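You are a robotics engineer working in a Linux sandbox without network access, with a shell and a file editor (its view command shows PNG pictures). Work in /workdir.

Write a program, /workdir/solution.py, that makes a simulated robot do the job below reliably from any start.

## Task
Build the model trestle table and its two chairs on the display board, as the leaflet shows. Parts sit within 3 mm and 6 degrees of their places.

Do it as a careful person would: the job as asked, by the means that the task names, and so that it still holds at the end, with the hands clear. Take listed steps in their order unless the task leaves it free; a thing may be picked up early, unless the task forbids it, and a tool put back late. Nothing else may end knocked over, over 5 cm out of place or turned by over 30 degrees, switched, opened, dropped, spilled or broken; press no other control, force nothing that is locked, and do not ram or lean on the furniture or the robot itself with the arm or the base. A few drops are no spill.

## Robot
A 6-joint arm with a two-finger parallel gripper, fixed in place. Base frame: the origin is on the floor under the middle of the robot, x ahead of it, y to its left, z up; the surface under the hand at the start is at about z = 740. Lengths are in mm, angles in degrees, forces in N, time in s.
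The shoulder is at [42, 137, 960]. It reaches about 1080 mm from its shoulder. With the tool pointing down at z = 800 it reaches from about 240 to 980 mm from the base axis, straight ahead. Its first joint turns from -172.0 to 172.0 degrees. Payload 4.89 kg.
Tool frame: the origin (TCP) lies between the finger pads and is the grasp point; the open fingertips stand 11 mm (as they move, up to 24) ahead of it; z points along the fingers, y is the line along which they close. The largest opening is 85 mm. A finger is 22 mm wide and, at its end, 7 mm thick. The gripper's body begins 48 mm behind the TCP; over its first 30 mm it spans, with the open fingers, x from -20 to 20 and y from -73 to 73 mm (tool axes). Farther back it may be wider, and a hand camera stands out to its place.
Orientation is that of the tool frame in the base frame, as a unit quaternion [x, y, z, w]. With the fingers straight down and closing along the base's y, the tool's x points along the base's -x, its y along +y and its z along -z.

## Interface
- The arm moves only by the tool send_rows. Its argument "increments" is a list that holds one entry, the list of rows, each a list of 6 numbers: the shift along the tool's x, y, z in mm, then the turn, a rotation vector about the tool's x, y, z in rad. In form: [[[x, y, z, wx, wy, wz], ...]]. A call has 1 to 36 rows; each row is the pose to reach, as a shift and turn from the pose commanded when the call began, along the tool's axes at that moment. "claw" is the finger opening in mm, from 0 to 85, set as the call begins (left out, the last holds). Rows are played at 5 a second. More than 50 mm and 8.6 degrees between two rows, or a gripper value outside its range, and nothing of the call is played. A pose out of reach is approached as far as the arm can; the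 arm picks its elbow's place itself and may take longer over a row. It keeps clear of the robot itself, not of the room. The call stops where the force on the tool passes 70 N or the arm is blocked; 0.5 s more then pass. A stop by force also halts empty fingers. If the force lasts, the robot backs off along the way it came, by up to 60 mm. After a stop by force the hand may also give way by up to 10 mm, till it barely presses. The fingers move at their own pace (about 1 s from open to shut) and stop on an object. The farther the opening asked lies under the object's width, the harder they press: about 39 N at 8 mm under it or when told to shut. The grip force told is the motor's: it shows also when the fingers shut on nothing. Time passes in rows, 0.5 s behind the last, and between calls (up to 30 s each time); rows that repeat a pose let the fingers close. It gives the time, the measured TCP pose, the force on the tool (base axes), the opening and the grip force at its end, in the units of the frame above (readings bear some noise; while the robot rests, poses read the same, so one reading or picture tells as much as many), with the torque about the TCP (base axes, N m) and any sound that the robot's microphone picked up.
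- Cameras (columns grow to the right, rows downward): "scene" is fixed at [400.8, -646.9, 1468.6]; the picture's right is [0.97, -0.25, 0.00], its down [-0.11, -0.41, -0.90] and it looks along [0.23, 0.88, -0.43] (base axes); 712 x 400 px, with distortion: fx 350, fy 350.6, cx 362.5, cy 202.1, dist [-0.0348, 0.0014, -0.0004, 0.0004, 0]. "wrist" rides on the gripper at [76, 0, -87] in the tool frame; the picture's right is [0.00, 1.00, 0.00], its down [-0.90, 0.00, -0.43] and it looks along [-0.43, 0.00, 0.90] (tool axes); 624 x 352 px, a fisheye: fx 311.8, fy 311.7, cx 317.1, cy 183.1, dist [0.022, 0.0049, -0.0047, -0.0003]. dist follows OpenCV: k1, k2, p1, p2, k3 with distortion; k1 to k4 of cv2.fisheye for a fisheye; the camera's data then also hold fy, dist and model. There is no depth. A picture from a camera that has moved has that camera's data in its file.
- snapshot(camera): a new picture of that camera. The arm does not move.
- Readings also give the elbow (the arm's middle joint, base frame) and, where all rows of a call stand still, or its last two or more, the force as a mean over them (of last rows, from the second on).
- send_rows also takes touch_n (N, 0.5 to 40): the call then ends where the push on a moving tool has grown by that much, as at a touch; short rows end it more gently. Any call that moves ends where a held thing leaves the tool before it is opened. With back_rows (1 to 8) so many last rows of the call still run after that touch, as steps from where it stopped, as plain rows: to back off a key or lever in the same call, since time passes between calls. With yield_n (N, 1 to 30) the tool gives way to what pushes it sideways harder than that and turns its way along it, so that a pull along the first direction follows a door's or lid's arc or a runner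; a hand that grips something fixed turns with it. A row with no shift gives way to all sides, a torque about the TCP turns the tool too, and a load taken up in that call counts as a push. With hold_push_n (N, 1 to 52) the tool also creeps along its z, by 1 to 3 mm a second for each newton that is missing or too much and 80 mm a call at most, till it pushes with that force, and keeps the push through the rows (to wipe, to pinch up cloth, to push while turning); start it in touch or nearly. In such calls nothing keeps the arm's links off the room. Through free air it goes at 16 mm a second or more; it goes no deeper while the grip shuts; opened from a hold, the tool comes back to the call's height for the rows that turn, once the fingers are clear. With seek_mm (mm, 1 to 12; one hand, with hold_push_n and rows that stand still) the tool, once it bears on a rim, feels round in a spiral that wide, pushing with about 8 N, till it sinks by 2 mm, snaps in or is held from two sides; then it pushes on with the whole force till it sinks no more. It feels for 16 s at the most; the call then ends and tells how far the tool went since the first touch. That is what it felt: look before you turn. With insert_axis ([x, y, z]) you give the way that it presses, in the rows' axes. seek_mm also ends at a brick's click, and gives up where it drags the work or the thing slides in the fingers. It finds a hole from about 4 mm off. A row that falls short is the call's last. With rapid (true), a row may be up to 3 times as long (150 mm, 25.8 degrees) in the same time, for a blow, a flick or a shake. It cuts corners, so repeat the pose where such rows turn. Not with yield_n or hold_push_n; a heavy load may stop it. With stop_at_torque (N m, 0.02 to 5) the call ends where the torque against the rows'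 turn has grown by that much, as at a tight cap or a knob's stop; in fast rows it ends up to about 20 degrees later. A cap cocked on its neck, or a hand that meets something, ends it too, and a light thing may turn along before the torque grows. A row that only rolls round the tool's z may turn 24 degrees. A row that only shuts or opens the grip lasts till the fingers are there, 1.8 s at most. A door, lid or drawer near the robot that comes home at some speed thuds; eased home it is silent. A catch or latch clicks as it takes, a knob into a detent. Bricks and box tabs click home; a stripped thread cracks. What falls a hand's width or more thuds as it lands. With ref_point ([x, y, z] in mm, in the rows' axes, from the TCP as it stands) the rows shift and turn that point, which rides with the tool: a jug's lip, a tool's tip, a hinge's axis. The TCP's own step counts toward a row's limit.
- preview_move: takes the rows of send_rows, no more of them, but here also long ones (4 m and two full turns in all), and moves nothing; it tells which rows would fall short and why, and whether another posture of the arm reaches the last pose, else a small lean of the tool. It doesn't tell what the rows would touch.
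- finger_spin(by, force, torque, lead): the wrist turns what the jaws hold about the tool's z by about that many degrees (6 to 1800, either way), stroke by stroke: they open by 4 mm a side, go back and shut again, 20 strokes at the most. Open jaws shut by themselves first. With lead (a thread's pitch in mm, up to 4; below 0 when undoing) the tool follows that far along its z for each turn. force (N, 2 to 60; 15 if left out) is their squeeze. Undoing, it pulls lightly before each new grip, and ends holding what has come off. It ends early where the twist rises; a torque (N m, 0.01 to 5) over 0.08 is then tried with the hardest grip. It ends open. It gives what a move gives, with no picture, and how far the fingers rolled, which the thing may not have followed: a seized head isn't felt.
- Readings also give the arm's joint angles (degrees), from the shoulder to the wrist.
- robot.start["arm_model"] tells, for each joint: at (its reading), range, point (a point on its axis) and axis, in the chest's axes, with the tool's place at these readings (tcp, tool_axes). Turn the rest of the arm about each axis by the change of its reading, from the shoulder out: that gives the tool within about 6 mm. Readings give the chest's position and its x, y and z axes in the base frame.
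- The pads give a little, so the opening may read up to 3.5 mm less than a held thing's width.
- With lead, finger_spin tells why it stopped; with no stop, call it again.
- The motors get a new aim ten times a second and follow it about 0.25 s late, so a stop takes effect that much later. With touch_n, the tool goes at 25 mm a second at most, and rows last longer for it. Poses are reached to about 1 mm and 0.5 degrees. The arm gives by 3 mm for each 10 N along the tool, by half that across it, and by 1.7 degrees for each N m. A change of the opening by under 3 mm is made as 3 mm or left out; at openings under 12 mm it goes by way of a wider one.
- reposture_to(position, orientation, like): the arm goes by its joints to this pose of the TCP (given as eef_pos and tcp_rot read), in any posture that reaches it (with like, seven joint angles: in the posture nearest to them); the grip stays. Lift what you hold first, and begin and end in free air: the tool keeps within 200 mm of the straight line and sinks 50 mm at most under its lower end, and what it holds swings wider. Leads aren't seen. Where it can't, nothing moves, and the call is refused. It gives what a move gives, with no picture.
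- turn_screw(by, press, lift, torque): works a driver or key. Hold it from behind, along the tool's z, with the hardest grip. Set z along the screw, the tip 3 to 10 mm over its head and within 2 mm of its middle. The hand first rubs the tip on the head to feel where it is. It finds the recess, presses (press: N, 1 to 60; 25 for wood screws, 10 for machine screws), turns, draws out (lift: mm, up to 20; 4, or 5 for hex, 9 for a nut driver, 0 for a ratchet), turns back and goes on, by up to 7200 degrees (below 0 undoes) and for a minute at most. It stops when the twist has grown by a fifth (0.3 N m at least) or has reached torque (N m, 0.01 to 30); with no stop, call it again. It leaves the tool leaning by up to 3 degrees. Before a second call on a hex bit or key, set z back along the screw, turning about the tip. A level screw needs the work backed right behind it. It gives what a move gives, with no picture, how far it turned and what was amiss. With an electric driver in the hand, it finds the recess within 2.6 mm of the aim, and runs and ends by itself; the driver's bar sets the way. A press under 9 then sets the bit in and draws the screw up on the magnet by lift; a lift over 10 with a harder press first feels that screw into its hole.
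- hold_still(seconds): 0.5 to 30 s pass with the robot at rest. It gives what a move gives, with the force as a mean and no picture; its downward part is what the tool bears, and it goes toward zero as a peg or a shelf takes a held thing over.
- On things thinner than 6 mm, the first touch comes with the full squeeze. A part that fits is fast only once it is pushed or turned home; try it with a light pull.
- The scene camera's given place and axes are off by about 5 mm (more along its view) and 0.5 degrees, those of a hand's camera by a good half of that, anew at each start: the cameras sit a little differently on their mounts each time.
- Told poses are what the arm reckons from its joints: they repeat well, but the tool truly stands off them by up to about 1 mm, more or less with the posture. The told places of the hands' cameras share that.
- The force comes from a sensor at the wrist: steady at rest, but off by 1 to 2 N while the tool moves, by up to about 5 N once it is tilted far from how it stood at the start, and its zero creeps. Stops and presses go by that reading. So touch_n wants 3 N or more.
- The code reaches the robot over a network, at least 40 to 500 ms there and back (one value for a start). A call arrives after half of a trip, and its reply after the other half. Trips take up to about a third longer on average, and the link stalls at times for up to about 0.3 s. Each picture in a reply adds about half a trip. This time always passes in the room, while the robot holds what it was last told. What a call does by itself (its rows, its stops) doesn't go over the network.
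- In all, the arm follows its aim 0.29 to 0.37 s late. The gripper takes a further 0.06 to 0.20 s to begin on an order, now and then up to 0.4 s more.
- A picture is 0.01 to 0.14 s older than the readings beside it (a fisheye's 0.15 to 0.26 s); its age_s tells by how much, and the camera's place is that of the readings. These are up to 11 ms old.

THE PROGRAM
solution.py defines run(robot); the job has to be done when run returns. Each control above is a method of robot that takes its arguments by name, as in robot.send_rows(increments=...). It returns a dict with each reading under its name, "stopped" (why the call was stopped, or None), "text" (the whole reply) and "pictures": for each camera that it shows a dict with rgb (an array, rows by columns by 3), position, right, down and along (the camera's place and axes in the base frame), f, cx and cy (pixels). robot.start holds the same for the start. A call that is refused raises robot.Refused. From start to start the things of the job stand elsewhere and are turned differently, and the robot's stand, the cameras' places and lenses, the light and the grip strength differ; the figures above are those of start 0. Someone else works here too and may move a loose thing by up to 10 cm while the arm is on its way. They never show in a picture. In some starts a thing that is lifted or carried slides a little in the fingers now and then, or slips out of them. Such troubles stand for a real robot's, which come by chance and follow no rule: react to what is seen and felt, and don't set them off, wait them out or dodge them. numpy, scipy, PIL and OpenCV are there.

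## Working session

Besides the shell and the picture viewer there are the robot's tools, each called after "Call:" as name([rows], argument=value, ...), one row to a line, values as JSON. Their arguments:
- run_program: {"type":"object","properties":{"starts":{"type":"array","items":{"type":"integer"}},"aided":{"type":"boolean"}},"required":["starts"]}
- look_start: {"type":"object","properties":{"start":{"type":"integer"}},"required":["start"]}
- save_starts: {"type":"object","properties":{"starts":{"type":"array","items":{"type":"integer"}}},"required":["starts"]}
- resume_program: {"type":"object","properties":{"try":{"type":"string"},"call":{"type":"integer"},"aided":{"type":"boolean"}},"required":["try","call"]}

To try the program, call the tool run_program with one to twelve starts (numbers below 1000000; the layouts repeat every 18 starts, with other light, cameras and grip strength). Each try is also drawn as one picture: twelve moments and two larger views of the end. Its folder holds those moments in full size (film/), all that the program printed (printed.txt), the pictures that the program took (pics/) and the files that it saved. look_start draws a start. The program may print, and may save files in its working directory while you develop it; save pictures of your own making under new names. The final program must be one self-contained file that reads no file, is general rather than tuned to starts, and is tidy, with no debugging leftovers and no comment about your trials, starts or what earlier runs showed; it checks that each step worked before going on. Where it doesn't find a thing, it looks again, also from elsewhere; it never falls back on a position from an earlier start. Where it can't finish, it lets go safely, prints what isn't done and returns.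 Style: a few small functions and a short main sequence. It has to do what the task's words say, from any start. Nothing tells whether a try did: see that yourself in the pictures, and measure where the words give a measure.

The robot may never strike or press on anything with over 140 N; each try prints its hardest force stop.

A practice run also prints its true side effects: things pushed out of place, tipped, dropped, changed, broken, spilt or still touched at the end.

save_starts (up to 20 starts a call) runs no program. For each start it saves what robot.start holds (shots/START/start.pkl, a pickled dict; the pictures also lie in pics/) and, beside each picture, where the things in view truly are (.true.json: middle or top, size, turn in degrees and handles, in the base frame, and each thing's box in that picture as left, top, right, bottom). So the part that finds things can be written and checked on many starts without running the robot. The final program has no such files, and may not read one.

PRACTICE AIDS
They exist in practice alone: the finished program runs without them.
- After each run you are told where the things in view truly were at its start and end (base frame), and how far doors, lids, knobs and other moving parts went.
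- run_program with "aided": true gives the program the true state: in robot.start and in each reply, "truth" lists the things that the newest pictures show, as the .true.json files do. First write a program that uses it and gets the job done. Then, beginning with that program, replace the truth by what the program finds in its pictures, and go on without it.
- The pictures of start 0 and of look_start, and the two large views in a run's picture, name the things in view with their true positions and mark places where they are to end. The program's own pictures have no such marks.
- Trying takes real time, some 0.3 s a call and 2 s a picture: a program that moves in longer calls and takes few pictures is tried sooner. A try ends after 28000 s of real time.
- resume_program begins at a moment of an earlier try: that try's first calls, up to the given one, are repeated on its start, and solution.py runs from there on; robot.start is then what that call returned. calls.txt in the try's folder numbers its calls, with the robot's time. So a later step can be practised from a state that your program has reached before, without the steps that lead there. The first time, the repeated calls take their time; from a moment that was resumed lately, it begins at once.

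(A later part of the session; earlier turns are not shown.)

Call:
run_program(starts=[0,1,2,3,4,6,7,8,9])

```text
start 0: the program ran to its end; ended at 57 s after 36 calls; force stops 0; side effects: none; picture: runs/009_start0/film.png
truly, at the start (base frame, mm): table foot middle [678.0, 128.0, 750.0], turned 29.0 degrees; lower arch middle [630.0, 244.0, 766.0], turned -41.0 degrees; upper arch middle [728.0, 179.0, 759.0], turned -143.0 degrees; table bearer middle [306.0, 360.0, 748.0], turned 48.0 degrees; chair frame middle [772.0, -32.0, 769.0], turned 129.0 degrees; chair splat middle [788.0, 351.0, 776.0], turned -45.0 degrees; crest rail middle [700.0, -8.0, 748.0], turned 61.0 degrees; leather seat middle [814.0, 133.0, 747.0], turned 45.0 degrees; table foot middle [563.0, 135.0, 750.0], turned 68.0 degrees; lower arch middle [484.0, 205.0, 766.0], turned 28.0 degrees; upper arch middle [668.0, 523.0, 759.0], turned 28.0 degrees; table bearer middle [449.0, 325.0, 760.0], turned -141.0 degrees; chair frame middle [739.0, 556.0, 769.0], turned 178.0 degrees; chair splat middle [856.0, 283.0, 776.0], turned -45.0 degrees; crest rail middle [746.0, 67.0, 748.0], turned -121.0 degrees; leather seat middle [916.0, 183.0, 747.0], turned 113.0 degrees
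truly, at the end (base frame, mm): table foot middle [678.0, 128.0, 750.0], turned 29.0 degrees; lower arch middle [630.0, 244.0, 766.0], turned -41.0 degrees; upper arch middle [728.0, 179.0, 759.0], turned -143.0 degrees; table bearer middle [306.0, 360.0, 748.0], turned 48.0 degrees; chair frame middle [772.0, -32.0, 769.0], turned 129.0 degrees; chair splat middle [788.0, 351.0, 776.0], turned -45.0 degrees; crest rail middle [700.0, -8.0, 748.0], turned 61.0 degrees; leather seat middle [814.0, 133.0, 747.0], turned 45.0 degrees; table foot middle [563.0, 135.0, 750.0], turned 68.0 degrees; lower arch middle [484.0, 205.0, 766.0], turned 28.0 degrees; upper arch middle [668.0, 523.0, 759.0], turned 28.0 degrees; table bearer middle [449.0, 325.0, 760.0], turned -141.0 degrees; chair frame middle [739.0, 556.0, 769.0], turned 178.0 degrees; chair splat middle [856.0, 283.0, 776.0], turned -45.0 degrees; crest rail middle [746.0, 67.0, 748.0], turned -121.0 degrees; leather seat middle [916.0, 183.0, 747.0], turned 113.0 degrees
calibration [ 0.56 -1.44  3.43] [-0.15  0.2   0.11] [542.3 443.6 739.9] -45.0 [np.float64(0.72), np.float64(0.73), np.float64(0.73), np.float64(0.74), np.float64(0.72), np.float64(0.74), np.float64(0.67)]

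start 1: the program ran to its end; ended at 60 s after 36 calls; force stops 0; side effects: none; picture: runs/009_start1/film.png
truly, at the start (base frame, mm): table foot middle [792.0, 159.0, 750.0], turned 166.0 degrees; lower arch middle [499.0, 332.0, 766.0], turned 127.0 degrees; upper arch middle [820.0, 508.0, 759.0], turned 76.0 degrees; table bearer middle [287.0, 469.0, 748.0], turned 45.0 degrees; chair frame middle [637.0, 375.0, 769.0], turned -125.0 degrees; chair splat middle [772.0, 479.0, 776.0], turned -45.0 degrees; crest rail middle [575.0, 315.0, 748.0], turned -163.0 degrees; leather seat middle [900.0, 464.0, 747.0], turned 88.0 degrees; table foot middle [641.0, 216.0, 750.0], turned 42.0 degrees; lower arch middle [571.0, 222.0, 766.0], turned 44.0 degrees; upper arch middle [740.0, 267.0, 759.0], turned 144.0 degrees; table bearer middle [339.0, 513.0, 758.0], turned 77.0 degrees; chair frame middle [730.0, 337.0, 769.0], turned -45.0 degrees; chair splat middle [840.0, 412.0, 776.0], turned -45.0 degrees; crest rail middle [660.0, 257.0, 748.0], turned 117.0 degrees; leather seat middle [970.0, 332.0, 747.0], turned -147.0 degrees
truly, at the end (base frame, mm): table foot middle [792.0, 159.0, 750.0], turned 166.0 degrees; lower arch middle [499.0, 332.0, 766.0], turned 127.0 degrees; upper arch middle [820.0, 508.0, 759.0], turned 76.0 degrees; table bearer middle [287.0, 469.0, 748.0], turned 45.0 degrees; chair frame middle [637.0, 375.0, 769.0], turned -125.0 degrees; chair splat middle [772.0, 479.0, 776.0], turned -45.0 degrees; crest rail middle [575.0, 315.0, 748.0], turned -163.0 degrees; leather seat middle [900.0, 464.0, 747.0], turned 88.0 degrees; table foot middle [641.0, 216.0, 750.0], turned 42.0 degrees; lower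 arch middle [571.0, 222.0, 766.0], turned 44.0 degrees; upper arch middle [740.0, 267.0, 759.0], turned 144.0 degrees; table bearer middle [339.0, 513.0, 758.0], turned 77.0 degrees; chair frame middle [730.0, 337.0, 769.0], turned -45.0 degrees; chair splat middle [840.0, 412.0, 776.0], turned -45.0 degrees; crest rail middle [660.0, 257.0, 748.0], turned 117.0 degrees; leather seat middle [970.0, 332.0, 747.0], turned -147.0 degrees
calibration [ 1.09  2.15 -1.39] [-0.08  0.27 -0.06] [541.7 584.9 740.1] -45.0 [np.float64(0.69), np.float64(0.72), np.float64(0.7), np.float64(0.72), np.float64(0.7), np.float64(0.71), np.float64(0.69)]

start 2: the program ran to its end; ended at 60 s after 36 calls; force stops 0; side effects: none; picture: runs/009_start2/film.png
truly, at the start (base frame, mm): table foot middle [602.0, 225.0, 750.0], turned 43.0 degrees; lower arch middle [872.0, 108.0, 766.0], turned -49.0 degrees; upper arch middle [701.0, 636.0, 759.0], turned -121.0 degrees; table bearer middle [343.0, 493.0, 748.0], turned -88.0 degrees; chair frame middle [959.0, 360.0, 769.0], turned -41.0 degrees; chair splat middle [795.0, 458.0, 776.0], turned -45.0 degrees; crest rail middle [711.0, 221.0, 748.0], turned -116.0 degrees; leather seat middle [763.0, 297.0, 747.0], turned 151.0 degrees; table foot middle [693.0, 111.0, 750.0], turned 45.0 degrees; lower arch middle [892.0, 298.0, 766.0], turned 167.0 degrees; upper arch middle [856.0, 504.0, 759.0], turned -175.0 degrees; table bearer middle [545.0, 375.0, 756.0], turned 46.0 degrees; chair frame middle [664.0, 333.0, 769.0], turned -53.0 degrees; chair splat middle [864.0, 390.0, 776.0], turned -45.0 degrees; crest rail middle [799.0, 136.0, 748.0], turned -144.0 degrees; leather seat middle [818.0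, 243.0, 747.0], turned -52.0 degrees
truly, at the end (base frame, mm): table foot middle [602.0, 225.0, 750.0], turned 43.0 degrees; lower arch middle [872.0, 108.0, 766.0], turned -49.0 degrees; upper arch middle [701.0, 636.0, 759.0], turned -121.0 degrees; table bearer middle [343.0, 493.0, 748.0], turned -88.0 degrees; chair frame middle [959.0, 360.0, 769.0], turned -41.0 degrees; chair splat middle [795.0, 458.0, 776.0], turned -45.0 degrees; crest rail middle [711.0, 221.0, 748.0], turned -116.0 degrees; leather seat middle [763.0, 297.0, 747.0], turned 151.0 degrees; table foot middle [693.0, 111.0, 750.0], turned 45.0 degrees; lower arch middle [892.0, 298.0, 766.0], turned 167.0 degrees; upper arch middle [856.0, 504.0, 759.0], turned -175.0 degrees; table bearer middle [545.0, 375.0, 756.0], turned 46.0 degrees; chair frame middle [664.0, 333.0, 769.0], turned -53.0 degrees; chair splat middle [864.0, 390.0, 776.0], turned -45.0 degrees; crest rail middle [799.0, 136.0, 748.0], turned -144.0 degrees; leather seat middle [818.0, 243.0, 747.0], turned -52.0 degrees
calibration [-0.66 -0.5   1.98] [0.07 0.26 0.1 ] [577.1 549.2 739.7] -44.9 [np.float64(0.73), np.float64(0.74), np.float64(0.75), np.float64(0.76), np.float64(0.72), np.float64(0.75), np.float64(0.74)]

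start 3: the program ran to its end; ended at 62 s after 36 calls; force stops 0; side effects: none; picture: runs/009_start3/film.png
truly, at the start (base frame, mm): table foot middle [524.0, 193.0, 750.0], turned 130.0 degrees; lower arch middle [811.0, -12.0, 766.0], turned -72.0 degrees; upper arch middle [785.0, 89.0, 759.0], turned -131.0 degrees; table bearer middle [393.0, 265.0, 760.0], turned -133.0 degrees; chair frame middle [810.0, 484.0, 769.0], turned 149.0 degrees; chair splat middle [772.0, 338.0, 776.0], turned -45.0 degrees; crest rail middle [716.0, 13.0, 748.0], turned 43.0 degrees; leather seat middle [867.0, 33.0, 747.0], turned -116.0 degrees; table foot middle [652.0, 251.0, 750.0], turned 96.0 degrees; lower arch middle [961.0, 357.0, 766.0], turned 37.0 degrees; upper arch middle [563.0, 137.0, 759.0], turned -138.0 degrees; table bearer middle [463.0, 272.0, 760.0], turned 40.0 degrees; chair frame middle [720.0, 167.0, 769.0], turned -31.0 degrees; chair splat middle [840.0, 270.0, 776.0], turned -45.0 degrees; crest rail middle [820.0, 135.0, 748.0], turned -160.0 degrees; leather seat middle [682.0, 88.0, 747.0], turned -119.0 degrees
truly, at the end (base frame, mm): table foot middle [524.0, 193.0, 750.0], turned 130.0 degrees; lower arch middle [811.0, -12.0, 766.0], turned -72.0 degrees; upper arch middle [785.0, 89.0, 759.0], turned -131.0 degrees; table bearer middle [393.0, 265.0, 760.0], turned -133.0 degrees; chair frame middle [810.0, 484.0, 769.0], turned 149.0 degrees; chair splat middle [772.0, 338.0, 776.0], turned -45.0 degrees; crest rail middle [716.0, 13.0, 748.0], turned 43.0 degrees; leather seat middle [867.0, 33.0, 747.0], turned -116.0 degrees; table foot middle [652.0, 251.0, 750.0], turned 96.0 degrees; lower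 arch middle [961.0, 357.0, 766.0], turned 37.0 degrees; upper arch middle [563.0, 137.0, 759.0], turned -138.0 degrees; table bearer middle [463.0, 272.0, 760.0], turned 40.0 degrees; chair frame middle [720.0, 167.0, 769.0], turned -31.0 degrees; chair splat middle [840.0, 270.0, 776.0], turned -45.0 degrees; crest rail middle [820.0, 135.0, 748.0], turned -160.0 degrees; leather seat middle [682.0, 88.0, 747.0], turned -119.0 degrees
calibration [-2.33  0.54 -1.56] [0.25 0.04 0.15] [542.1 443.3 740.4] -44.9 [np.float64(0.69), np.float64(0.71), np.float64(0.71), np.float64(0.72), np.float64(0.69), np.float64(0.72), np.float64(0.72)]

start 4: the program ran to its end; ended at 74 s after 36 calls; force stops 0; side effects: none; picture: runs/009_start4/film.png
truly, at the start (base frame, mm): table foot middle [474.0, -283.0, 750.0], turned -45.0 degrees; lower arch middle [872.0, -434.0, 766.0], turned 49.0 degrees; upper arch middle [389.0, -546.0, 759.0], turned -177.0 degrees; table bearer middle [692.0, -24.0, 748.0], turned 120.0 degrees; chair frame middle [660.0, -647.0, 769.0], turned 179.0 degrees; chair splat middle [691.0, -489.0, 776.0], turned -135.0 degrees; crest rail middle [542.0, -354.0, 748.0], turned -20.0 degrees; leather seat middle [426.0, -584.0, 747.0], turned 57.0 degrees; table foot middle [371.0, -385.0, 750.0], turned -45.0 degrees; lower arch middle [571.0, -195.0, 766.0], turned 154.0 degrees; upper arch middle [466.0, -590.0, 761.0], turned -123.0 degrees; table bearer middle [684.0, -174.0, 760.0], turned 141.0 degrees; chair frame middle [555.0, -609.0, 769.0], turned 46.0 degrees; chair splat middle [624.0, -557.0, 776.0], turned -135.0 degrees; crest rail middle [536.0, -427.0, 748.0], turned 105.0 degrees; leather seat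 middle [393.0, -475.0, 747.0], turned -43.0 degrees
truly, at the end (base frame, mm): table foot middle [474.0, -283.0, 750.0], turned -45.0 degrees; lower arch middle [872.0, -434.0, 766.0], turned 49.0 degrees; upper arch middle [389.0, -546.0, 759.0], turned -177.0 degrees; table bearer middle [692.0, -24.0, 748.0], turned 120.0 degrees; chair frame middle [660.0, -647.0, 769.0], turned 179.0 degrees; leather seat middle [426.0, -584.0, 747.0], turned 57.0 degrees; table foot middle [371.0, -385.0, 750.0], turned -45.0 degrees; lower arch middle [571.0, -195.0, 766.0], turned 154.0 degrees; upper arch middle [466.0, -590.0, 761.0], turned -123.0 degrees; table bearer middle [684.0, -174.0, 760.0], turned 141.0 degrees; chair frame middle [555.0, -609.0, 769.0], turned 46.0 degrees; leather seat middle [393.0, -475.0, 747.0], turned -43.0 degrees; table stretcher middle [898.0, 85.0, 756.0], turned -135.0 degrees; table plank middle [955.0, 28.0, 756.0], turned -135.0 degrees; table plank middle [1011.0, -28.0, 756.0], turned -135.0 degrees; table plank middle [1068.0, -85.0, 756.0], turned -135.0 degrees
calibration [-1.84  0.33 -7.9 ] [-0.2   0.06  0.01] [ 796.5 -259.5  739.9] -135.2 [np.float64(0.74), np.float64(0.73), np.float64(0.74), np.float64(0.75), np.float64(0.71), np.float64(0.73), np.float64(0.74)]

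start 6: the program ran to its end; ended at 62 s after 36 calls; force stops 0; side effects: none; picture: runs/009_start6/film.png
truly, at the start (base frame, mm): table foot middle [644.0, 17.0, 750.0], turned 154.0 degrees; lower arch middle [498.0, 110.0, 766.0], turned -66.0 degrees; upper arch middle [515.0, 617.0, 759.0], turned 26.0 degrees; table bearer middle [283.0, 360.0, 760.0], turned 50.0 degrees; chair frame middle [482.0, 311.0, 769.0], turned 38.0 degrees; chair splat middle [650.0, 425.0, 776.0], turned -46.0 degrees; crest rail middle [398.0, 300.0, 748.0], turned -17.0 degrees; leather seat middle [765.0, 182.0, 747.0], turned 167.0 degrees; table foot middle [557.0, 166.0, 750.0], turned -107.0 degrees; lower arch middle [573.0, 293.0, 766.0], turned -165.0 degrees; upper arch middle [642.0, 108.0, 747.0], turned 100.0 degrees; table bearer middle [306.0, 390.0, 760.0], turned 50.0 degrees; chair frame middle [741.0, 87.0, 769.0], turned -38.0 degrees; chair splat middle [716.0, 356.0, 776.0], turned -46.0 degrees; crest rail middle [453.0, 237.0, 748.0], turned -91.0 degrees; leather seat middle [682.0, 156.0, 747.0], turned 159.0 degrees
truly, at the end (base frame, mm): table foot middle [644.0, 17.0, 750.0], turned 154.0 degrees; lower arch middle [498.0, 110.0, 766.0], turned -66.0 degrees; upper arch middle [515.0, 617.0, 759.0], turned 26.0 degrees; table bearer middle [283.0, 360.0, 760.0], turned 50.0 degrees; chair frame middle [482.0, 311.0, 769.0], turned 38.0 degrees; chair splat middle [650.0, 425.0, 776.0], turned -46.0 degrees; crest rail middle [398.0, 300.0, 748.0], turned -17.0 degrees; leather seat middle [765.0, 182.0, 747.0], turned 167.0 degrees; table foot middle [557.0, 166.0, 750.0], turned -107.0 degrees; lower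 arch middle [573.0, 293.0, 766.0], turned -165.0 degrees; upper arch middle [642.0, 108.0, 747.0], turned 100.0 degrees; table bearer middle [306.0, 390.0, 760.0], turned 50.0 degrees; chair frame middle [741.0, 87.0, 769.0], turned -38.0 degrees; chair splat middle [716.0, 356.0, 776.0], turned -46.0 degrees; crest rail middle [453.0, 237.0, 748.0], turned -91.0 degrees; leather seat middle [682.0, 156.0, 747.0], turned 159.0 degrees
calibration [1.14 1.62 3.69] [ 0.02 -0.32 -0.01] [401.  514.6 739.8] -45.1 [np.float64(0.72), np.float64(0.72), np.float64(0.72), np.float64(0.72), np.float64(0.71), np.float64(0.71), np.float64(0.71)]

start 7: the program ran to its end; ended at 61 s after 36 calls; force stops 0; side effects: none; picture: runs/009_start7/film.png
truly, at the start (base frame, mm): table foot middle [606.0, 178.0, 750.0], turned 49.0 degrees; lower arch middle [667.0, 79.0, 766.0], turned -16.0 degrees; upper arch middle [885.0, 232.0, 753.0], turned 119.0 degrees; table bearer middle [531.0, 299.0, 755.0], turned 72.0 degrees; chair frame middle [915.0, 394.0, 769.0], turned 27.0 degrees; chair splat middle [797.0, 374.0, 776.0], turned -41.0 degrees; crest rail middle [485.0, 227.0, 748.0], turned 141.0 degrees; leather seat middle [1002.0, 274.0, 747.0], turned 19.0 degrees; table foot middle [850.0, 115.0, 750.0], turned -69.0 degrees; lower arch middle [830.0, -24.0, 766.0], turned 46.0 degrees; upper arch middle [745.0, 42.0, 759.0], turned 125.0 degrees; table bearer middle [222.0, 494.0, 748.0], turned -137.0 degrees; chair frame middle [829.0, 507.0, 769.0], turned 171.0 degrees; chair splat middle [870.0, 311.0, 776.0], turned -41.0 degrees; crest rail middle [697.0, 226.0, 748.0], turned -123.0 degrees; leather seat middle [736.0, 111.0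, 747.0], turned -177.0 degrees
truly, at the end (base frame, mm): table foot middle [606.0, 178.0, 750.0], turned 49.0 degrees; table bearer middle [531.0, 299.0, 755.0], turned 72.0 degrees; chair frame middle [915.0, 394.0, 769.0], turned 27.0 degrees; chair splat middle [797.0, 374.0, 776.0], turned -41.0 degrees; crest rail middle [485.0, 227.0, 748.0], turned 141.0 degrees; leather seat middle [1002.0, 274.0, 747.0], turned 19.0 degrees; table bearer middle [222.0, 494.0, 748.0], turned -137.0 degrees; chair frame middle [829.0, 507.0, 769.0], turned 171.0 degrees; chair splat middle [870.0, 311.0, 776.0], turned -41.0 degrees; crest rail middle [697.0, 226.0, 748.0], turned -123.0 degrees; table stretcher middle [207.0, 651.0, 756.0], turned -63.0 degrees; table plank middle [279.0, 686.0, 756.0], turned -63.0 degrees; table plank middle [350.0, 722.0, 756.0], turned -63.0 degrees; table plank middle [422.0, 758.0, 756.0], turned -63.0 degrees; long batten rest middle [314.0, 704.0, 746.0], turned -63.0 degrees; leaflet middle [692.0, 803.0, 873.0], turned -46.0 degrees
calibration [ 3.75  0.69 -1.1 ] [-0.16  0.11  0.5 ] [576.9 479.  740. ] -45.3 [np.float64(0.71), np.float64(0.71), np.float64(0.71), np.float64(0.72), np.float64(0.69), np.float64(0.72), np.float64(0.72)]

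start 8: the program ran to its end; ended at 62 s after 36 calls; force stops 0; side effects: none; picture: runs/009_start8/film.png
truly, at the start (base frame, mm): table foot middle [473.0, 312.0, 750.0], turned -120.0 degrees; lower arch middle [779.0, 601.0, 766.0], turned -136.0 degrees; upper arch middle [789.0, 212.0, 759.0], turned -101.0 degrees; table bearer middle [397.0, 445.0, 760.0], turned 61.0 degrees; chair frame middle [669.0, 383.0, 769.0], turned 155.0 degrees; chair splat middle [790.0, 488.0, 776.0], turned -49.0 degrees; crest rail middle [603.0, 231.0, 748.0], turned 140.0 degrees; leather seat middle [636.0, 314.0, 747.0], turned -45.0 degrees; table foot middle [689.0, 172.0, 750.0], turned -101.0 degrees; lower arch middle [533.0, 357.0, 766.0], turned -15.0 degrees; upper arch middle [908.0, 298.0, 760.0], turned 106.0 degrees; table bearer middle [251.0, 524.0, 748.0], turned -134.0 degrees; chair frame middle [751.0, 316.0, 769.0], turned -32.0 degrees; chair splat middle [853.0, 416.0, 776.0], turned -49.0 degrees; crest rail middle [576.0, 279.0, 748.0], turned 47.0 degrees; leather seat middle [858.0, 295.0, 747.0], turned -138.0 degrees
truly, at the end (base frame, mm): table foot middle [473.0, 312.0, 750.0], turned -120.0 degrees; lower arch middle [779.0, 601.0, 766.0], turned -136.0 degrees; upper arch middle [789.0, 212.0, 759.0], turned -101.0 degrees; table bearer middle [397.0, 445.0, 760.0], turned 61.0 degrees; chair frame middle [669.0, 383.0, 769.0], turned 155.0 degrees; chair splat middle [790.0, 488.0, 776.0], turned -49.0 degrees; crest rail middle [603.0, 231.0, 748.0], turned 140.0 degrees; leather seat middle [636.0, 314.0, 747.0], turned -45.0 degrees; table foot middle [689.0, 172.0, 750.0], turned -101.0 degrees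; lower arch middle [533.0, 357.0, 766.0], turned -15.0 degrees; upper arch middle [908.0, 298.0, 760.0], turned 106.0 degrees; table bearer middle [251.0, 524.0, 748.0], turned -134.0 degrees; chair frame middle [751.0, 316.0, 769.0], turned -32.0 degrees; chair splat middle [853.0, 416.0, 776.0], turned -49.0 degrees; crest rail middle [576.0, 279.0, 748.0], turned 47.0 degrees; leather seat middle [858.0, 295.0, 747.0], turned -138.0 degrees
calibration [-1.36 -2.2  -6.32] [ 0.13 -0.12  0.09] [542.2 585.4 739. ] -44.9 [np.float64(0.73), np.float64(0.74), np.float64(0.75), np.float64(0.74), np.float64(0.74), np.float64(0.74), np.float64(0.74)]

start 9: the program ran to its end; ended at 69 s after 42 calls; force stops 0; side effects: none; picture: runs/009_start9/film.png
truly, at the start (base frame, mm): table foot middle [529.0, 296.0, 750.0], turned -125.0 degrees; lower arch middle [613.0, 314.0, 766.0], turned -151.0 degrees; upper arch middle [916.0, 462.0, 759.0], turned 172.0 degrees; table bearer middle [395.0, 378.0, 748.0], turned -133.0 degrees; chair frame middle [687.0, 339.0, 769.0], turned -42.0 degrees; chair splat middle [790.0, 459.0, 776.0], turned -32.0 degrees; crest rail middle [722.0, 608.0, 748.0], turned -64.0 degrees; leather seat middle [904.0, 575.0, 747.0], turned -163.0 degrees; table foot middle [829.0, 75.0, 750.0], turned -166.0 degrees; lower arch middle [686.0, 201.0, 766.0], turned 153.0 degrees; upper arch middle [955.0, 355.0, 759.0], turned 8.0 degrees; table bearer middle [437.0, 397.0, 760.0], turned 51.0 degrees; chair frame middle [808.0, 205.0, 769.0], turned 86.0 degrees; chair splat middle [871.0, 408.0, 776.0], turned -32.0 degrees; crest rail middle [722.0, 266.0, 748.0], turned -11.0 degrees; leather seat middle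 [919.0, 211.0, 747.0], turned 115.0 degrees
truly, at the end (base frame, mm): table foot middle [529.0, 296.0, 750.0], turned -125.0 degrees; lower arch middle [613.0, 314.0, 766.0], turned -151.0 degrees; upper arch middle [916.0, 462.0, 759.0], turned 172.0 degrees; table bearer middle [395.0, 378.0, 748.0], turned -133.0 degrees; chair frame middle [687.0, 339.0, 769.0], turned -42.0 degrees; chair splat middle [790.0, 459.0, 776.0], turned -32.0 degrees; crest rail middle [722.0, 608.0, 748.0], turned -64.0 degrees; leather seat middle [904.0, 575.0, 747.0], turned -163.0 degrees; table foot middle [829.0, 75.0, 750.0], turned -166.0 degrees; lower arch middle [686.0, 201.0, 766.0], turned 153.0 degrees; upper arch middle [955.0, 355.0, 759.0], turned 8.0 degrees; table bearer middle [437.0, 397.0, 760.0], turned 51.0 degrees; chair frame middle [808.0, 205.0, 769.0], turned 86.0 degrees; chair splat middle [871.0, 408.0, 776.0], turned -32.0 degrees; crest rail middle [722.0, 266.0, 748.0], turned -11.0 degrees; leather seat middle [919.0, 211.0, 747.0], turned 115.0 degrees
calibration [-2.25  0.72  4.02] [ 0.03  0.17 -0.04] [578.4 550.3 739.8] -45.1 [np.float64(0.7), np.float64(0.71), np.float64(0.67), np.float64(0.71), np.float64(0.7), np.float64(0.71), np.float64(0.7)]
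```

Call:
run_program(starts=[10,11,12,13,14,15,16,17])

```text
start 10: the program ran to its end; ended at 58 s after 36 calls; force stops 0; side effects: none; picture: runs/010_start10/film.png
truly, at the start (base frame, mm): table foot middle [575.0, 183.0, 750.0], turned -132.0 degrees; lower arch middle [754.0, 129.0, 766.0], turned -158.0 degrees; upper arch middle [825.0, 46.0, 759.0], turned -112.0 degrees; table bearer middle [443.0, 336.0, 760.0], turned 45.0 degrees; chair frame middle [901.0, 400.0, 769.0], turned -126.0 degrees; chair splat middle [780.0, 389.0, 776.0], turned -42.0 degrees; crest rail middle [788.0, 551.0, 748.0], turned -27.0 degrees; leather seat middle [835.0, 138.0, 747.0], turned -62.0 degrees; table foot middle [684.0, 97.0, 750.0], turned 53.0 degrees; lower arch middle [916.0, 206.0, 766.0], turned -146.0 degrees; upper arch middle [848.0, 95.0, 760.0], turned -142.0 degrees; table bearer middle [366.0, 334.0, 748.0], turned -130.0 degrees; chair frame middle [634.0, 242.0, 769.0], turned 117.0 degrees; chair splat middle [851.0, 325.0, 776.0], turned -42.0 degrees; crest rail middle [765.0, 217.0, 748.0], turned 62.0 degrees; leather seat middle [981.0, 316.0, 747.0], turned -72.0 degrees
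truly, at the end (base frame, mm): table foot middle [575.0, 183.0, 750.0], turned -132.0 degrees; lower arch middle [754.0, 129.0, 766.0], turned -158.0 degrees; table bearer middle [443.0, 336.0, 760.0], turned 45.0 degrees; chair frame middle [901.0, 400.0, 769.0], turned -126.0 degrees; chair splat middle [780.0, 389.0, 776.0], turned -42.0 degrees; crest rail middle [788.0, 551.0, 748.0], turned -27.0 degrees; leather seat middle [835.0, 138.0, 747.0], turned -62.0 degrees; table foot middle [684.0, 97.0, 750.0], turned 53.0 degrees; lower arch middle [916.0, 206.0, 766.0], turned -146.0 degrees; table bearer middle [366.0, 334.0, 748.0], turned -130.0 degrees; chair frame middle [634.0, 242.0, 769.0], turned 117.0 degrees; chair splat middle [851.0, 325.0, 776.0], turned -42.0 degrees; crest rail middle [765.0, 217.0, 748.0], turned 62.0 degrees; leather seat middle [981.0, 316.0, 747.0], turned -72.0 degrees; table stretcher middle [250.0, 598.0, 756.0], turned -37.0 degrees; table plank middle [298.0, 662.0, 756.0], turned -37.0 degrees
calibration [-1.71  0.57 -0.33] [-0.13  0.09  0.21] [578.3 478.2 740.2] -45.2 [np.float64(0.68), np.float64(0.7), np.float64(0.7), np.float64(0.72), np.float64(0.68), np.float64(0.7), np.float64(0.7)]

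start 11: the program ran to its end; ended at 62 s after 36 calls; force stops 0; side effects: none; picture: runs/010_start11/film.png
truly, at the start (base frame, mm): table foot middle [467.0, 268.0, 750.0], turned 54.0 degrees; lower arch middle [507.0, 310.0, 766.0], turned -136.0 degrees; upper arch middle [424.0, 376.0, 759.0], turned 14.0 degrees; table bearer middle [241.0, 549.0, 748.0], turned 77.0 degrees; chair frame middle [677.0, 275.0, 769.0], turned -52.0 degrees; chair splat middle [684.0, 484.0, 776.0], turned -11.0 degrees; crest rail middle [859.0, 238.0, 748.0], turned -35.0 degrees; leather seat middle [680.0, 94.0, 747.0], turned 29.0 degrees; table foot middle [591.0, 167.0, 750.0], turned -112.0 degrees; lower arch middle [540.0, 383.0, 766.0], turned -128.0 degrees; upper arch middle [728.0, 147.0, 759.0], turned 40.0 degrees; table bearer middle [600.0, 663.0, 748.0], turned -120.0 degrees; chair frame middle [613.0, 338.0, 769.0], turned 134.0 degrees; chair splat middle [778.0, 465.0, 776.0], turned -11.0 degrees; crest rail middle [359.0, 357.0, 748.0], turned 5.0 degrees; leather seat middle [867.0, 513.0, 747.0], turned -142.0 degrees
truly, at the end (base frame, mm): table foot middle [467.0, 268.0, 750.0], turned 54.0 degrees; lower arch middle [507.0, 310.0, 766.0], turned -136.0 degrees; upper arch middle [424.0, 376.0, 759.0], turned 14.0 degrees; table bearer middle [241.0, 549.0, 748.0], turned 77.0 degrees; chair frame middle [677.0, 275.0, 769.0], turned -52.0 degrees; chair splat middle [684.0, 484.0, 776.0], turned -11.0 degrees; crest rail middle [859.0, 238.0, 748.0], turned -35.0 degrees; leather seat middle [680.0, 94.0, 747.0], turned 29.0 degrees; table foot middle [591.0, 167.0, 750.0], turned -112.0 degrees; lower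 arch middle [540.0, 383.0, 766.0], turned -128.0 degrees; upper arch middle [728.0, 147.0, 759.0], turned 40.0 degrees; table bearer middle [600.0, 663.0, 748.0], turned -120.0 degrees; chair frame middle [613.0, 338.0, 769.0], turned 134.0 degrees; chair splat middle [778.0, 465.0, 776.0], turned -11.0 degrees; crest rail middle [359.0, 357.0, 748.0], turned 5.0 degrees; leather seat middle [867.0, 513.0, 747.0], turned -142.0 degrees
calibration [-0.77 -2.09 -4.08] [-0.18  0.15 -0.5 ] [471.1 583.  740.3] -44.5 [np.float64(0.73), np.float64(0.7), np.float64(0.65), np.float64(0.73), np.float64(0.66), np.float64(0.7), np.float64(0.71)]

start 12: the program ran to its end; ended at 58 s after 36 calls; force stops 0; side effects: none; picture: runs/010_start12/film.png
truly, at the start (base frame, mm): table foot middle [564.0, 87.0, 750.0], turned -129.0 degrees; lower arch middle [615.0, 140.0, 766.0], turned 114.0 degrees; upper arch middle [474.0, 169.0, 759.0], turned -132.0 degrees; table bearer middle [342.0, 285.0, 748.0], turned 52.0 degrees; chair frame middle [651.0, 251.0, 769.0], turned -21.0 degrees; chair splat middle [768.0, 329.0, 776.0], turned -47.0 degrees; crest rail middle [671.0, 525.0, 748.0], turned -34.0 degrees; leather seat middle [863.0, 311.0, 747.0], turned -43.0 degrees; table foot middle [716.0, 36.0, 750.0], turned 162.0 degrees; lower arch middle [499.0, 233.0, 766.0], turned -114.0 degrees; upper arch middle [768.0, 133.0, 759.0], turned -139.0 degrees; table bearer middle [401.0, 354.0, 760.0], turned 38.0 degrees; chair frame middle [810.0, 562.0, 769.0], turned -77.0 degrees; chair splat middle [834.0, 259.0, 776.0], turned -47.0 degrees; crest rail middle [884.0, 144.0, 748.0], turned 41.0 degrees; leather seat middle [695.0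, 156.0, 747.0], turned 138.0 degrees
truly, at the end (base frame, mm): table foot middle [564.0, 87.0, 750.0], turned -129.0 degrees; lower arch middle [615.0, 140.0, 766.0], turned 114.0 degrees; upper arch middle [474.0, 169.0, 759.0], turned -132.0 degrees; table bearer middle [342.0, 285.0, 748.0], turned 52.0 degrees; chair frame middle [651.0, 251.0, 769.0], turned -21.0 degrees; chair splat middle [768.0, 329.0, 776.0], turned -47.0 degrees; crest rail middle [671.0, 525.0, 748.0], turned -34.0 degrees; leather seat middle [863.0, 311.0, 747.0], turned -43.0 degrees; table foot middle [716.0, 36.0, 750.0], turned 162.0 degrees; lower arch middle [499.0, 233.0, 766.0], turned -114.0 degrees; upper arch middle [768.0, 133.0, 759.0], turned -139.0 degrees; table bearer middle [401.0, 354.0, 760.0], turned 38.0 degrees; chair frame middle [810.0, 562.0, 769.0], turned -77.0 degrees; chair splat middle [834.0, 259.0, 776.0], turned -47.0 degrees; crest rail middle [884.0, 144.0, 748.0], turned 41.0 degrees; leather seat middle [695.0, 156.0, 747.0], turned 138.0 degrees
calibration [-2.39  1.92 -4.22] [-0.38  0.   -0.14] [543.2 441.6 740. ] -44.9 [np.float64(0.71), np.float64(0.71), np.float64(0.68), np.float64(0.73), np.float64(0.69), np.float64(0.72), np.float64(0.72)]

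start 13: the program ran to its end; ended at 62 s after 36 calls; force stops 0; side effects: none; picture: runs/010_start13/film.png
truly, at the start (base frame, mm): table foot middle [632.0, 190.0, 750.0], turned 137.0 degrees; lower arch middle [601.0, 254.0, 766.0], turned 140.0 degrees; upper arch middle [716.0, 463.0, 759.0], turned -144.0 degrees; table bearer middle [340.0, 360.0, 760.0], turned 32.0 degrees; chair frame middle [865.0, 155.0, 769.0], turned 37.0 degrees; chair splat middle [730.0, 370.0, 776.0], turned -50.0 degrees; crest rail middle [615.0, 71.0, 748.0], turned -139.0 degrees; leather seat middle [745.0, 166.0, 747.0], turned 44.0 degrees; table foot middle [459.0, 263.0, 750.0], turned -51.0 degrees; lower arch middle [723.0, 74.0, 766.0], turned -130.0 degrees; upper arch middle [844.0, 371.0, 759.0], turned -149.0 degrees; table bearer middle [381.0, 385.0, 760.0], turned 32.0 degrees; chair frame middle [724.0, 543.0, 769.0], turned 126.0 degrees; chair splat middle [792.0, 297.0, 776.0], turned -50.0 degrees; crest rail middle [917.0, 115.0, 748.0], turned 71.0 degrees; leather seat middle [555.0, 197.0, 747.0], turned 139.0 degrees
truly, at the end (base frame, mm): table foot middle [632.0, 190.0, 750.0], turned 137.0 degrees; lower arch middle [601.0, 254.0, 766.0], turned 140.0 degrees; upper arch middle [716.0, 463.0, 759.0], turned -144.0 degrees; table bearer middle [340.0, 360.0, 760.0], turned 32.0 degrees; chair frame middle [865.0, 155.0, 769.0], turned 37.0 degrees; chair splat middle [730.0, 370.0, 776.0], turned -50.0 degrees; crest rail middle [615.0, 71.0, 748.0], turned -139.0 degrees; leather seat middle [745.0, 166.0, 747.0], turned 44.0 degrees; table foot middle [459.0, 263.0, 750.0], turned -51.0 degrees; lower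 arch middle [723.0, 74.0, 766.0], turned -130.0 degrees; upper arch middle [844.0, 371.0, 759.0], turned -149.0 degrees; table bearer middle [381.0, 385.0, 760.0], turned 32.0 degrees; chair frame middle [724.0, 543.0, 769.0], turned 126.0 degrees; chair splat middle [792.0, 297.0, 776.0], turned -50.0 degrees; crest rail middle [917.0, 115.0, 748.0], turned 71.0 degrees; leather seat middle [555.0, 197.0, 747.0], turned 139.0 degrees
calibration [-0.52 -0.69  2.77] [-0.36 -0.11  0.36] [506.2 479.5 740. ] -45.4 [np.float64(0.71), np.float64(0.73), np.float64(0.73), np.float64(0.73), np.float64(0.71), np.float64(0.73), np.float64(0.73)]

start 14: the program ran to its end; ended at 60 s after 36 calls; force stops 0; side effects: none; picture: runs/010_start14/film.png
truly, at the start (base frame, mm): table foot middle [487.0, 290.0, 750.0], turned 120.0 degrees; lower arch middle [841.0, 428.0, 766.0], turned 93.0 degrees; upper arch middle [772.0, 136.0, 759.0], turned 91.0 degrees; table bearer middle [358.0, 364.0, 756.0], turned -103.0 degrees; chair frame middle [591.0, 345.0, 769.0], turned -96.0 degrees; chair splat middle [715.0, 444.0, 776.0], turned -46.0 degrees; crest rail middle [535.0, 207.0, 748.0], turned 114.0 degrees; leather seat middle [680.0, 209.0, 747.0], turned -128.0 degrees; table foot middle [625.0, 133.0, 750.0], turned 83.0 degrees; lower arch middle [938.0, 397.0, 766.0], turned -71.0 degrees; upper arch middle [718.0, 258.0, 759.0], turned -114.0 degrees; table bearer middle [360.0, 477.0, 757.0], turned 49.0 degrees; chair frame middle [890.0, 247.0, 769.0], turned 74.0 degrees; chair splat middle [782.0, 374.0, 776.0], turned -46.0 degrees; crest rail middle [738.0, 67.0, 748.0], turned -117.0 degrees; leather seat middle [834.0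, 180.0, 747.0], turned 83.0 degrees
truly, at the end (base frame, mm): table foot middle [487.0, 290.0, 750.0], turned 120.0 degrees; lower arch middle [841.0, 428.0, 766.0], turned 93.0 degrees; upper arch middle [772.0, 136.0, 759.0], turned 91.0 degrees; chair frame middle [591.0, 345.0, 769.0], turned -96.0 degrees; chair splat middle [715.0, 444.0, 776.0], turned -46.0 degrees; crest rail middle [535.0, 207.0, 748.0], turned 114.0 degrees; leather seat middle [680.0, 209.0, 747.0], turned -128.0 degrees; table foot middle [625.0, 133.0, 750.0], turned 83.0 degrees; lower arch middle [938.0, 397.0, 766.0], turned -71.0 degrees; upper arch middle [718.0, 258.0, 759.0], turned -114.0 degrees; table bearer middle [360.0, 477.0, 757.0], turned 49.0 degrees; chair frame middle [890.0, 247.0, 769.0], turned 74.0 degrees; chair splat middle [782.0, 374.0, 776.0], turned -46.0 degrees; crest rail middle [738.0, 67.0, 748.0], turned -117.0 degrees; leather seat middle [834.0, 180.0, 747.0], turned 83.0 degrees; table stretcher middle [185.0, 681.0, 756.0], turned -42.0 degrees
calibration [ 1.09 -0.71  2.51] [-0.36 -0.02 -0.04] [507.8 549.  739.8] -45.1 [np.float64(0.68), np.float64(0.7), np.float64(0.69), np.float64(0.7), np.float64(0.69), np.float64(0.7), np.float64(0.69)]

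start 15: the program ran to its end; ended at 75 s after 36 calls; force stops 0; side effects: none; picture: runs/010_start15/film.png
truly, at the start (base frame, mm): table foot middle [508.0, 157.0, 750.0], turned 44.0 degrees; lower arch middle [886.0, 193.0, 766.0], turned -100.0 degrees; upper arch middle [771.0, 409.0, 759.0], turned -110.0 degrees; table bearer middle [284.0, 421.0, 760.0], turned 50.0 degrees; chair frame middle [611.0, 297.0, 769.0], turned -141.0 degrees; chair splat middle [734.0, 361.0, 776.0], turned -43.0 degrees; crest rail middle [628.0, 199.0, 748.0], turned -106.0 degrees; leather seat middle [804.0, 22.0, 747.0], turned -55.0 degrees; table foot middle [705.0, -11.0, 750.0], turned -120.0 degrees; lower arch middle [842.0, 123.0, 766.0], turned -106.0 degrees; upper arch middle [735.0, 495.0, 759.0], turned 120.0 degrees; table bearer middle [336.0, 440.0, 760.0], turned 53.0 degrees; chair frame middle [732.0, 155.0, 769.0], turned -108.0 degrees; chair splat middle [804.0, 296.0, 776.0], turned -43.0 degrees; crest rail middle [619.0, 97.0, 748.0], turned 140.0 degrees; leather seat middle [411.0, 331.0, 747.0], turned 160.0 degrees
truly, at the end (base frame, mm): table foot middle [508.0, 157.0, 750.0], turned 44.0 degrees; lower arch middle [886.0, 193.0, 766.0], turned -100.0 degrees; upper arch middle [771.0, 409.0, 759.0], turned -110.0 degrees; table bearer middle [284.0, 421.0, 760.0], turned 50.0 degrees; chair frame middle [611.0, 297.0, 769.0], turned -141.0 degrees; chair splat middle [734.0, 361.0, 776.0], turned -43.0 degrees; crest rail middle [628.0, 199.0, 748.0], turned -106.0 degrees; leather seat middle [804.0, 22.0, 747.0], turned -55.0 degrees; table foot middle [705.0, -11.0, 750.0], turned -120.0 degrees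; lower arch middle [842.0, 123.0, 766.0], turned -106.0 degrees; upper arch middle [735.0, 495.0, 759.0], turned 120.0 degrees; table bearer middle [336.0, 440.0, 760.0], turned 53.0 degrees; chair frame middle [732.0, 155.0, 769.0], turned -108.0 degrees; chair splat middle [804.0, 296.0, 776.0], turned -43.0 degrees; crest rail middle [619.0, 97.0, 748.0], turned 140.0 degrees; leather seat middle [411.0, 331.0, 747.0], turned 160.0 degrees
calibration [-1.44  0.85  0.68] [-0.15  0.33 -0.36] [507.4 479.3 739.8] -44.7 [np.float64(0.68), np.float64(0.71), np.float64(0.7), np.float64(0.71), np.float64(0.68), np.float64(0.7), np.float64(0.7)]

start 16: the program ran to its end; ended at 71 s after 38 calls; force stops 0; side effects: none; picture: runs/010_start16/film.png
truly, at the start (base frame, mm): table foot middle [543.0, 167.0, 750.0], turned 53.0 degrees; lower arch middle [553.0, 252.0, 766.0], turned 30.0 degrees; upper arch middle [659.0, 372.0, 759.0], turned -60.0 degrees; table bearer middle [400.0, 222.0, 748.0], turned 33.0 degrees; chair frame middle [619.0, 290.0, 769.0], turned -49.0 degrees; chair splat middle [737.0, 373.0, 776.0], turned -45.0 degrees; crest rail middle [444.0, 254.0, 748.0], turned 151.0 degrees; leather seat middle [859.0, 375.0, 747.0], turned -3.0 degrees; table foot middle [696.0, 21.0, 750.0], turned -18.0 degrees; lower arch middle [711.0, 506.0, 766.0], turned -94.0 degrees; upper arch middle [786.0, 401.0, 759.0], turned -28.0 degrees; table bearer middle [387.0, 356.0, 760.0], turned 43.0 degrees; chair frame middle [713.0, 212.0, 769.0], turned 46.0 degrees; chair splat middle [805.0, 305.0, 776.0], turned -45.0 degrees; crest rail middle [830.0, 129.0, 748.0], turned -17.0 degrees; leather seat middle [652.0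, 142.0, 747.0], turned 112.0 degrees
truly, at the end (base frame, mm): table foot middle [543.0, 167.0, 750.0], turned 53.0 degrees; lower arch middle [553.0, 252.0, 766.0], turned 30.0 degrees; upper arch middle [659.0, 372.0, 759.0], turned -60.0 degrees; table bearer middle [400.0, 222.0, 748.0], turned 33.0 degrees; chair frame middle [619.0, 290.0, 769.0], turned -49.0 degrees; chair splat middle [737.0, 373.0, 776.0], turned -45.0 degrees; crest rail middle [444.0, 254.0, 748.0], turned 151.0 degrees; leather seat middle [859.0, 375.0, 747.0], turned -3.0 degrees; lower arch middle [711.0, 506.0, 766.0], turned -94.0 degrees; upper arch middle [786.0, 401.0, 759.0], turned -28.0 degrees; table bearer middle [387.0, 356.0, 760.0], turned 43.0 degrees; chair frame middle [713.0, 212.0, 769.0], turned 46.0 degrees; chair splat middle [805.0, 305.0, 776.0], turned -45.0 degrees; leather seat middle [652.0, 142.0, 747.0], turned 112.0 degrees; table stretcher middle [115.0, 583.0, 756.0], turned -46.0 degrees; table plank middle [173.0, 638.0, 756.0], turned -46.0 degrees
calibration [ 2.15 -2.15  4.89] [0.12 0.22 0.05] [506.1 479.9 740. ] -45.3 [np.float64(0.69), np.float64(0.71), np.float64(0.7), np.float64(0.7), np.float64(0.69), np.float64(0.71), np.float64(0.7)]

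start 17: the program ran to its end; ended at 58 s after 36 calls; force stops 0; side effects: none; picture: runs/010_start17/film.png
truly, at the start (base frame, mm): table foot middle [576.0, 259.0, 750.0], turned 38.0 degrees; lower arch middle [688.0, 245.0, 766.0], turned -48.0 degrees; upper arch middle [766.0, 600.0, 759.0], turned -93.0 degrees; table bearer middle [579.0, 200.0, 748.0], turned 44.0 degrees; chair frame middle [671.0, 403.0, 769.0], turned -45.0 degrees; chair splat middle [763.0, 502.0, 776.0], turned -45.0 degrees; crest rail middle [522.0, 398.0, 748.0], turned -73.0 degrees; leather seat middle [834.0, 234.0, 747.0], turned 162.0 degrees; table foot middle [682.0, 154.0, 750.0], turned 51.0 degrees; lower arch middle [870.0, 346.0, 766.0], turned -76.0 degrees; upper arch middle [689.0, 317.0, 759.0], turned 104.0 degrees; table bearer middle [300.0, 544.0, 755.0], turned 76.0 degrees; chair frame middle [458.0, 359.0, 769.0], turned -177.0 degrees; chair splat middle [831.0, 434.0, 776.0], turned -45.0 degrees; crest rail middle [590.0, 331.0, 748.0], turned -91.0 degrees; leather seat middle [965.0, 524.0, 747.0], turned 169.0 degrees
truly, at the end (base frame, mm): table foot middle [576.0, 259.0, 750.0], turned 38.0 degrees; lower arch middle [688.0, 245.0, 766.0], turned -48.0 degrees; upper arch middle [766.0, 600.0, 759.0], turned -93.0 degrees; table bearer middle [579.0, 200.0, 748.0], turned 44.0 degrees; chair frame middle [671.0, 403.0, 769.0], turned -45.0 degrees; chair splat middle [763.0, 502.0, 776.0], turned -45.0 degrees; crest rail middle [522.0, 398.0, 748.0], turned -73.0 degrees; table foot middle [682.0, 154.0, 750.0], turned 51.0 degrees; upper arch middle [689.0, 317.0, 759.0], turned 104.0 degrees; table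 bearer middle [300.0, 544.0, 755.0], turned 76.0 degrees; chair frame middle [458.0, 359.0, 769.0], turned -177.0 degrees; chair splat middle [831.0, 434.0, 776.0], turned -45.0 degrees; crest rail middle [590.0, 331.0, 748.0], turned -91.0 degrees; leather seat middle [965.0, 524.0, 747.0], turned 169.0 degrees; table stretcher middle [181.0, 685.0, 756.0], turned -40.0 degrees; table plank middle [232.0, 746.0, 756.0], turned -40.0 degrees
calibration [-2.1   1.89 -2.01] [-0.13  0.24 -0.35] [542.5 585.4 740.5] -44.5 [np.float64(0.7), np.float64(0.68), np.float64(0.54), np.float64(0.7), np.float64(0.6), np.float64(0.66), np.float64(0.71)]
```

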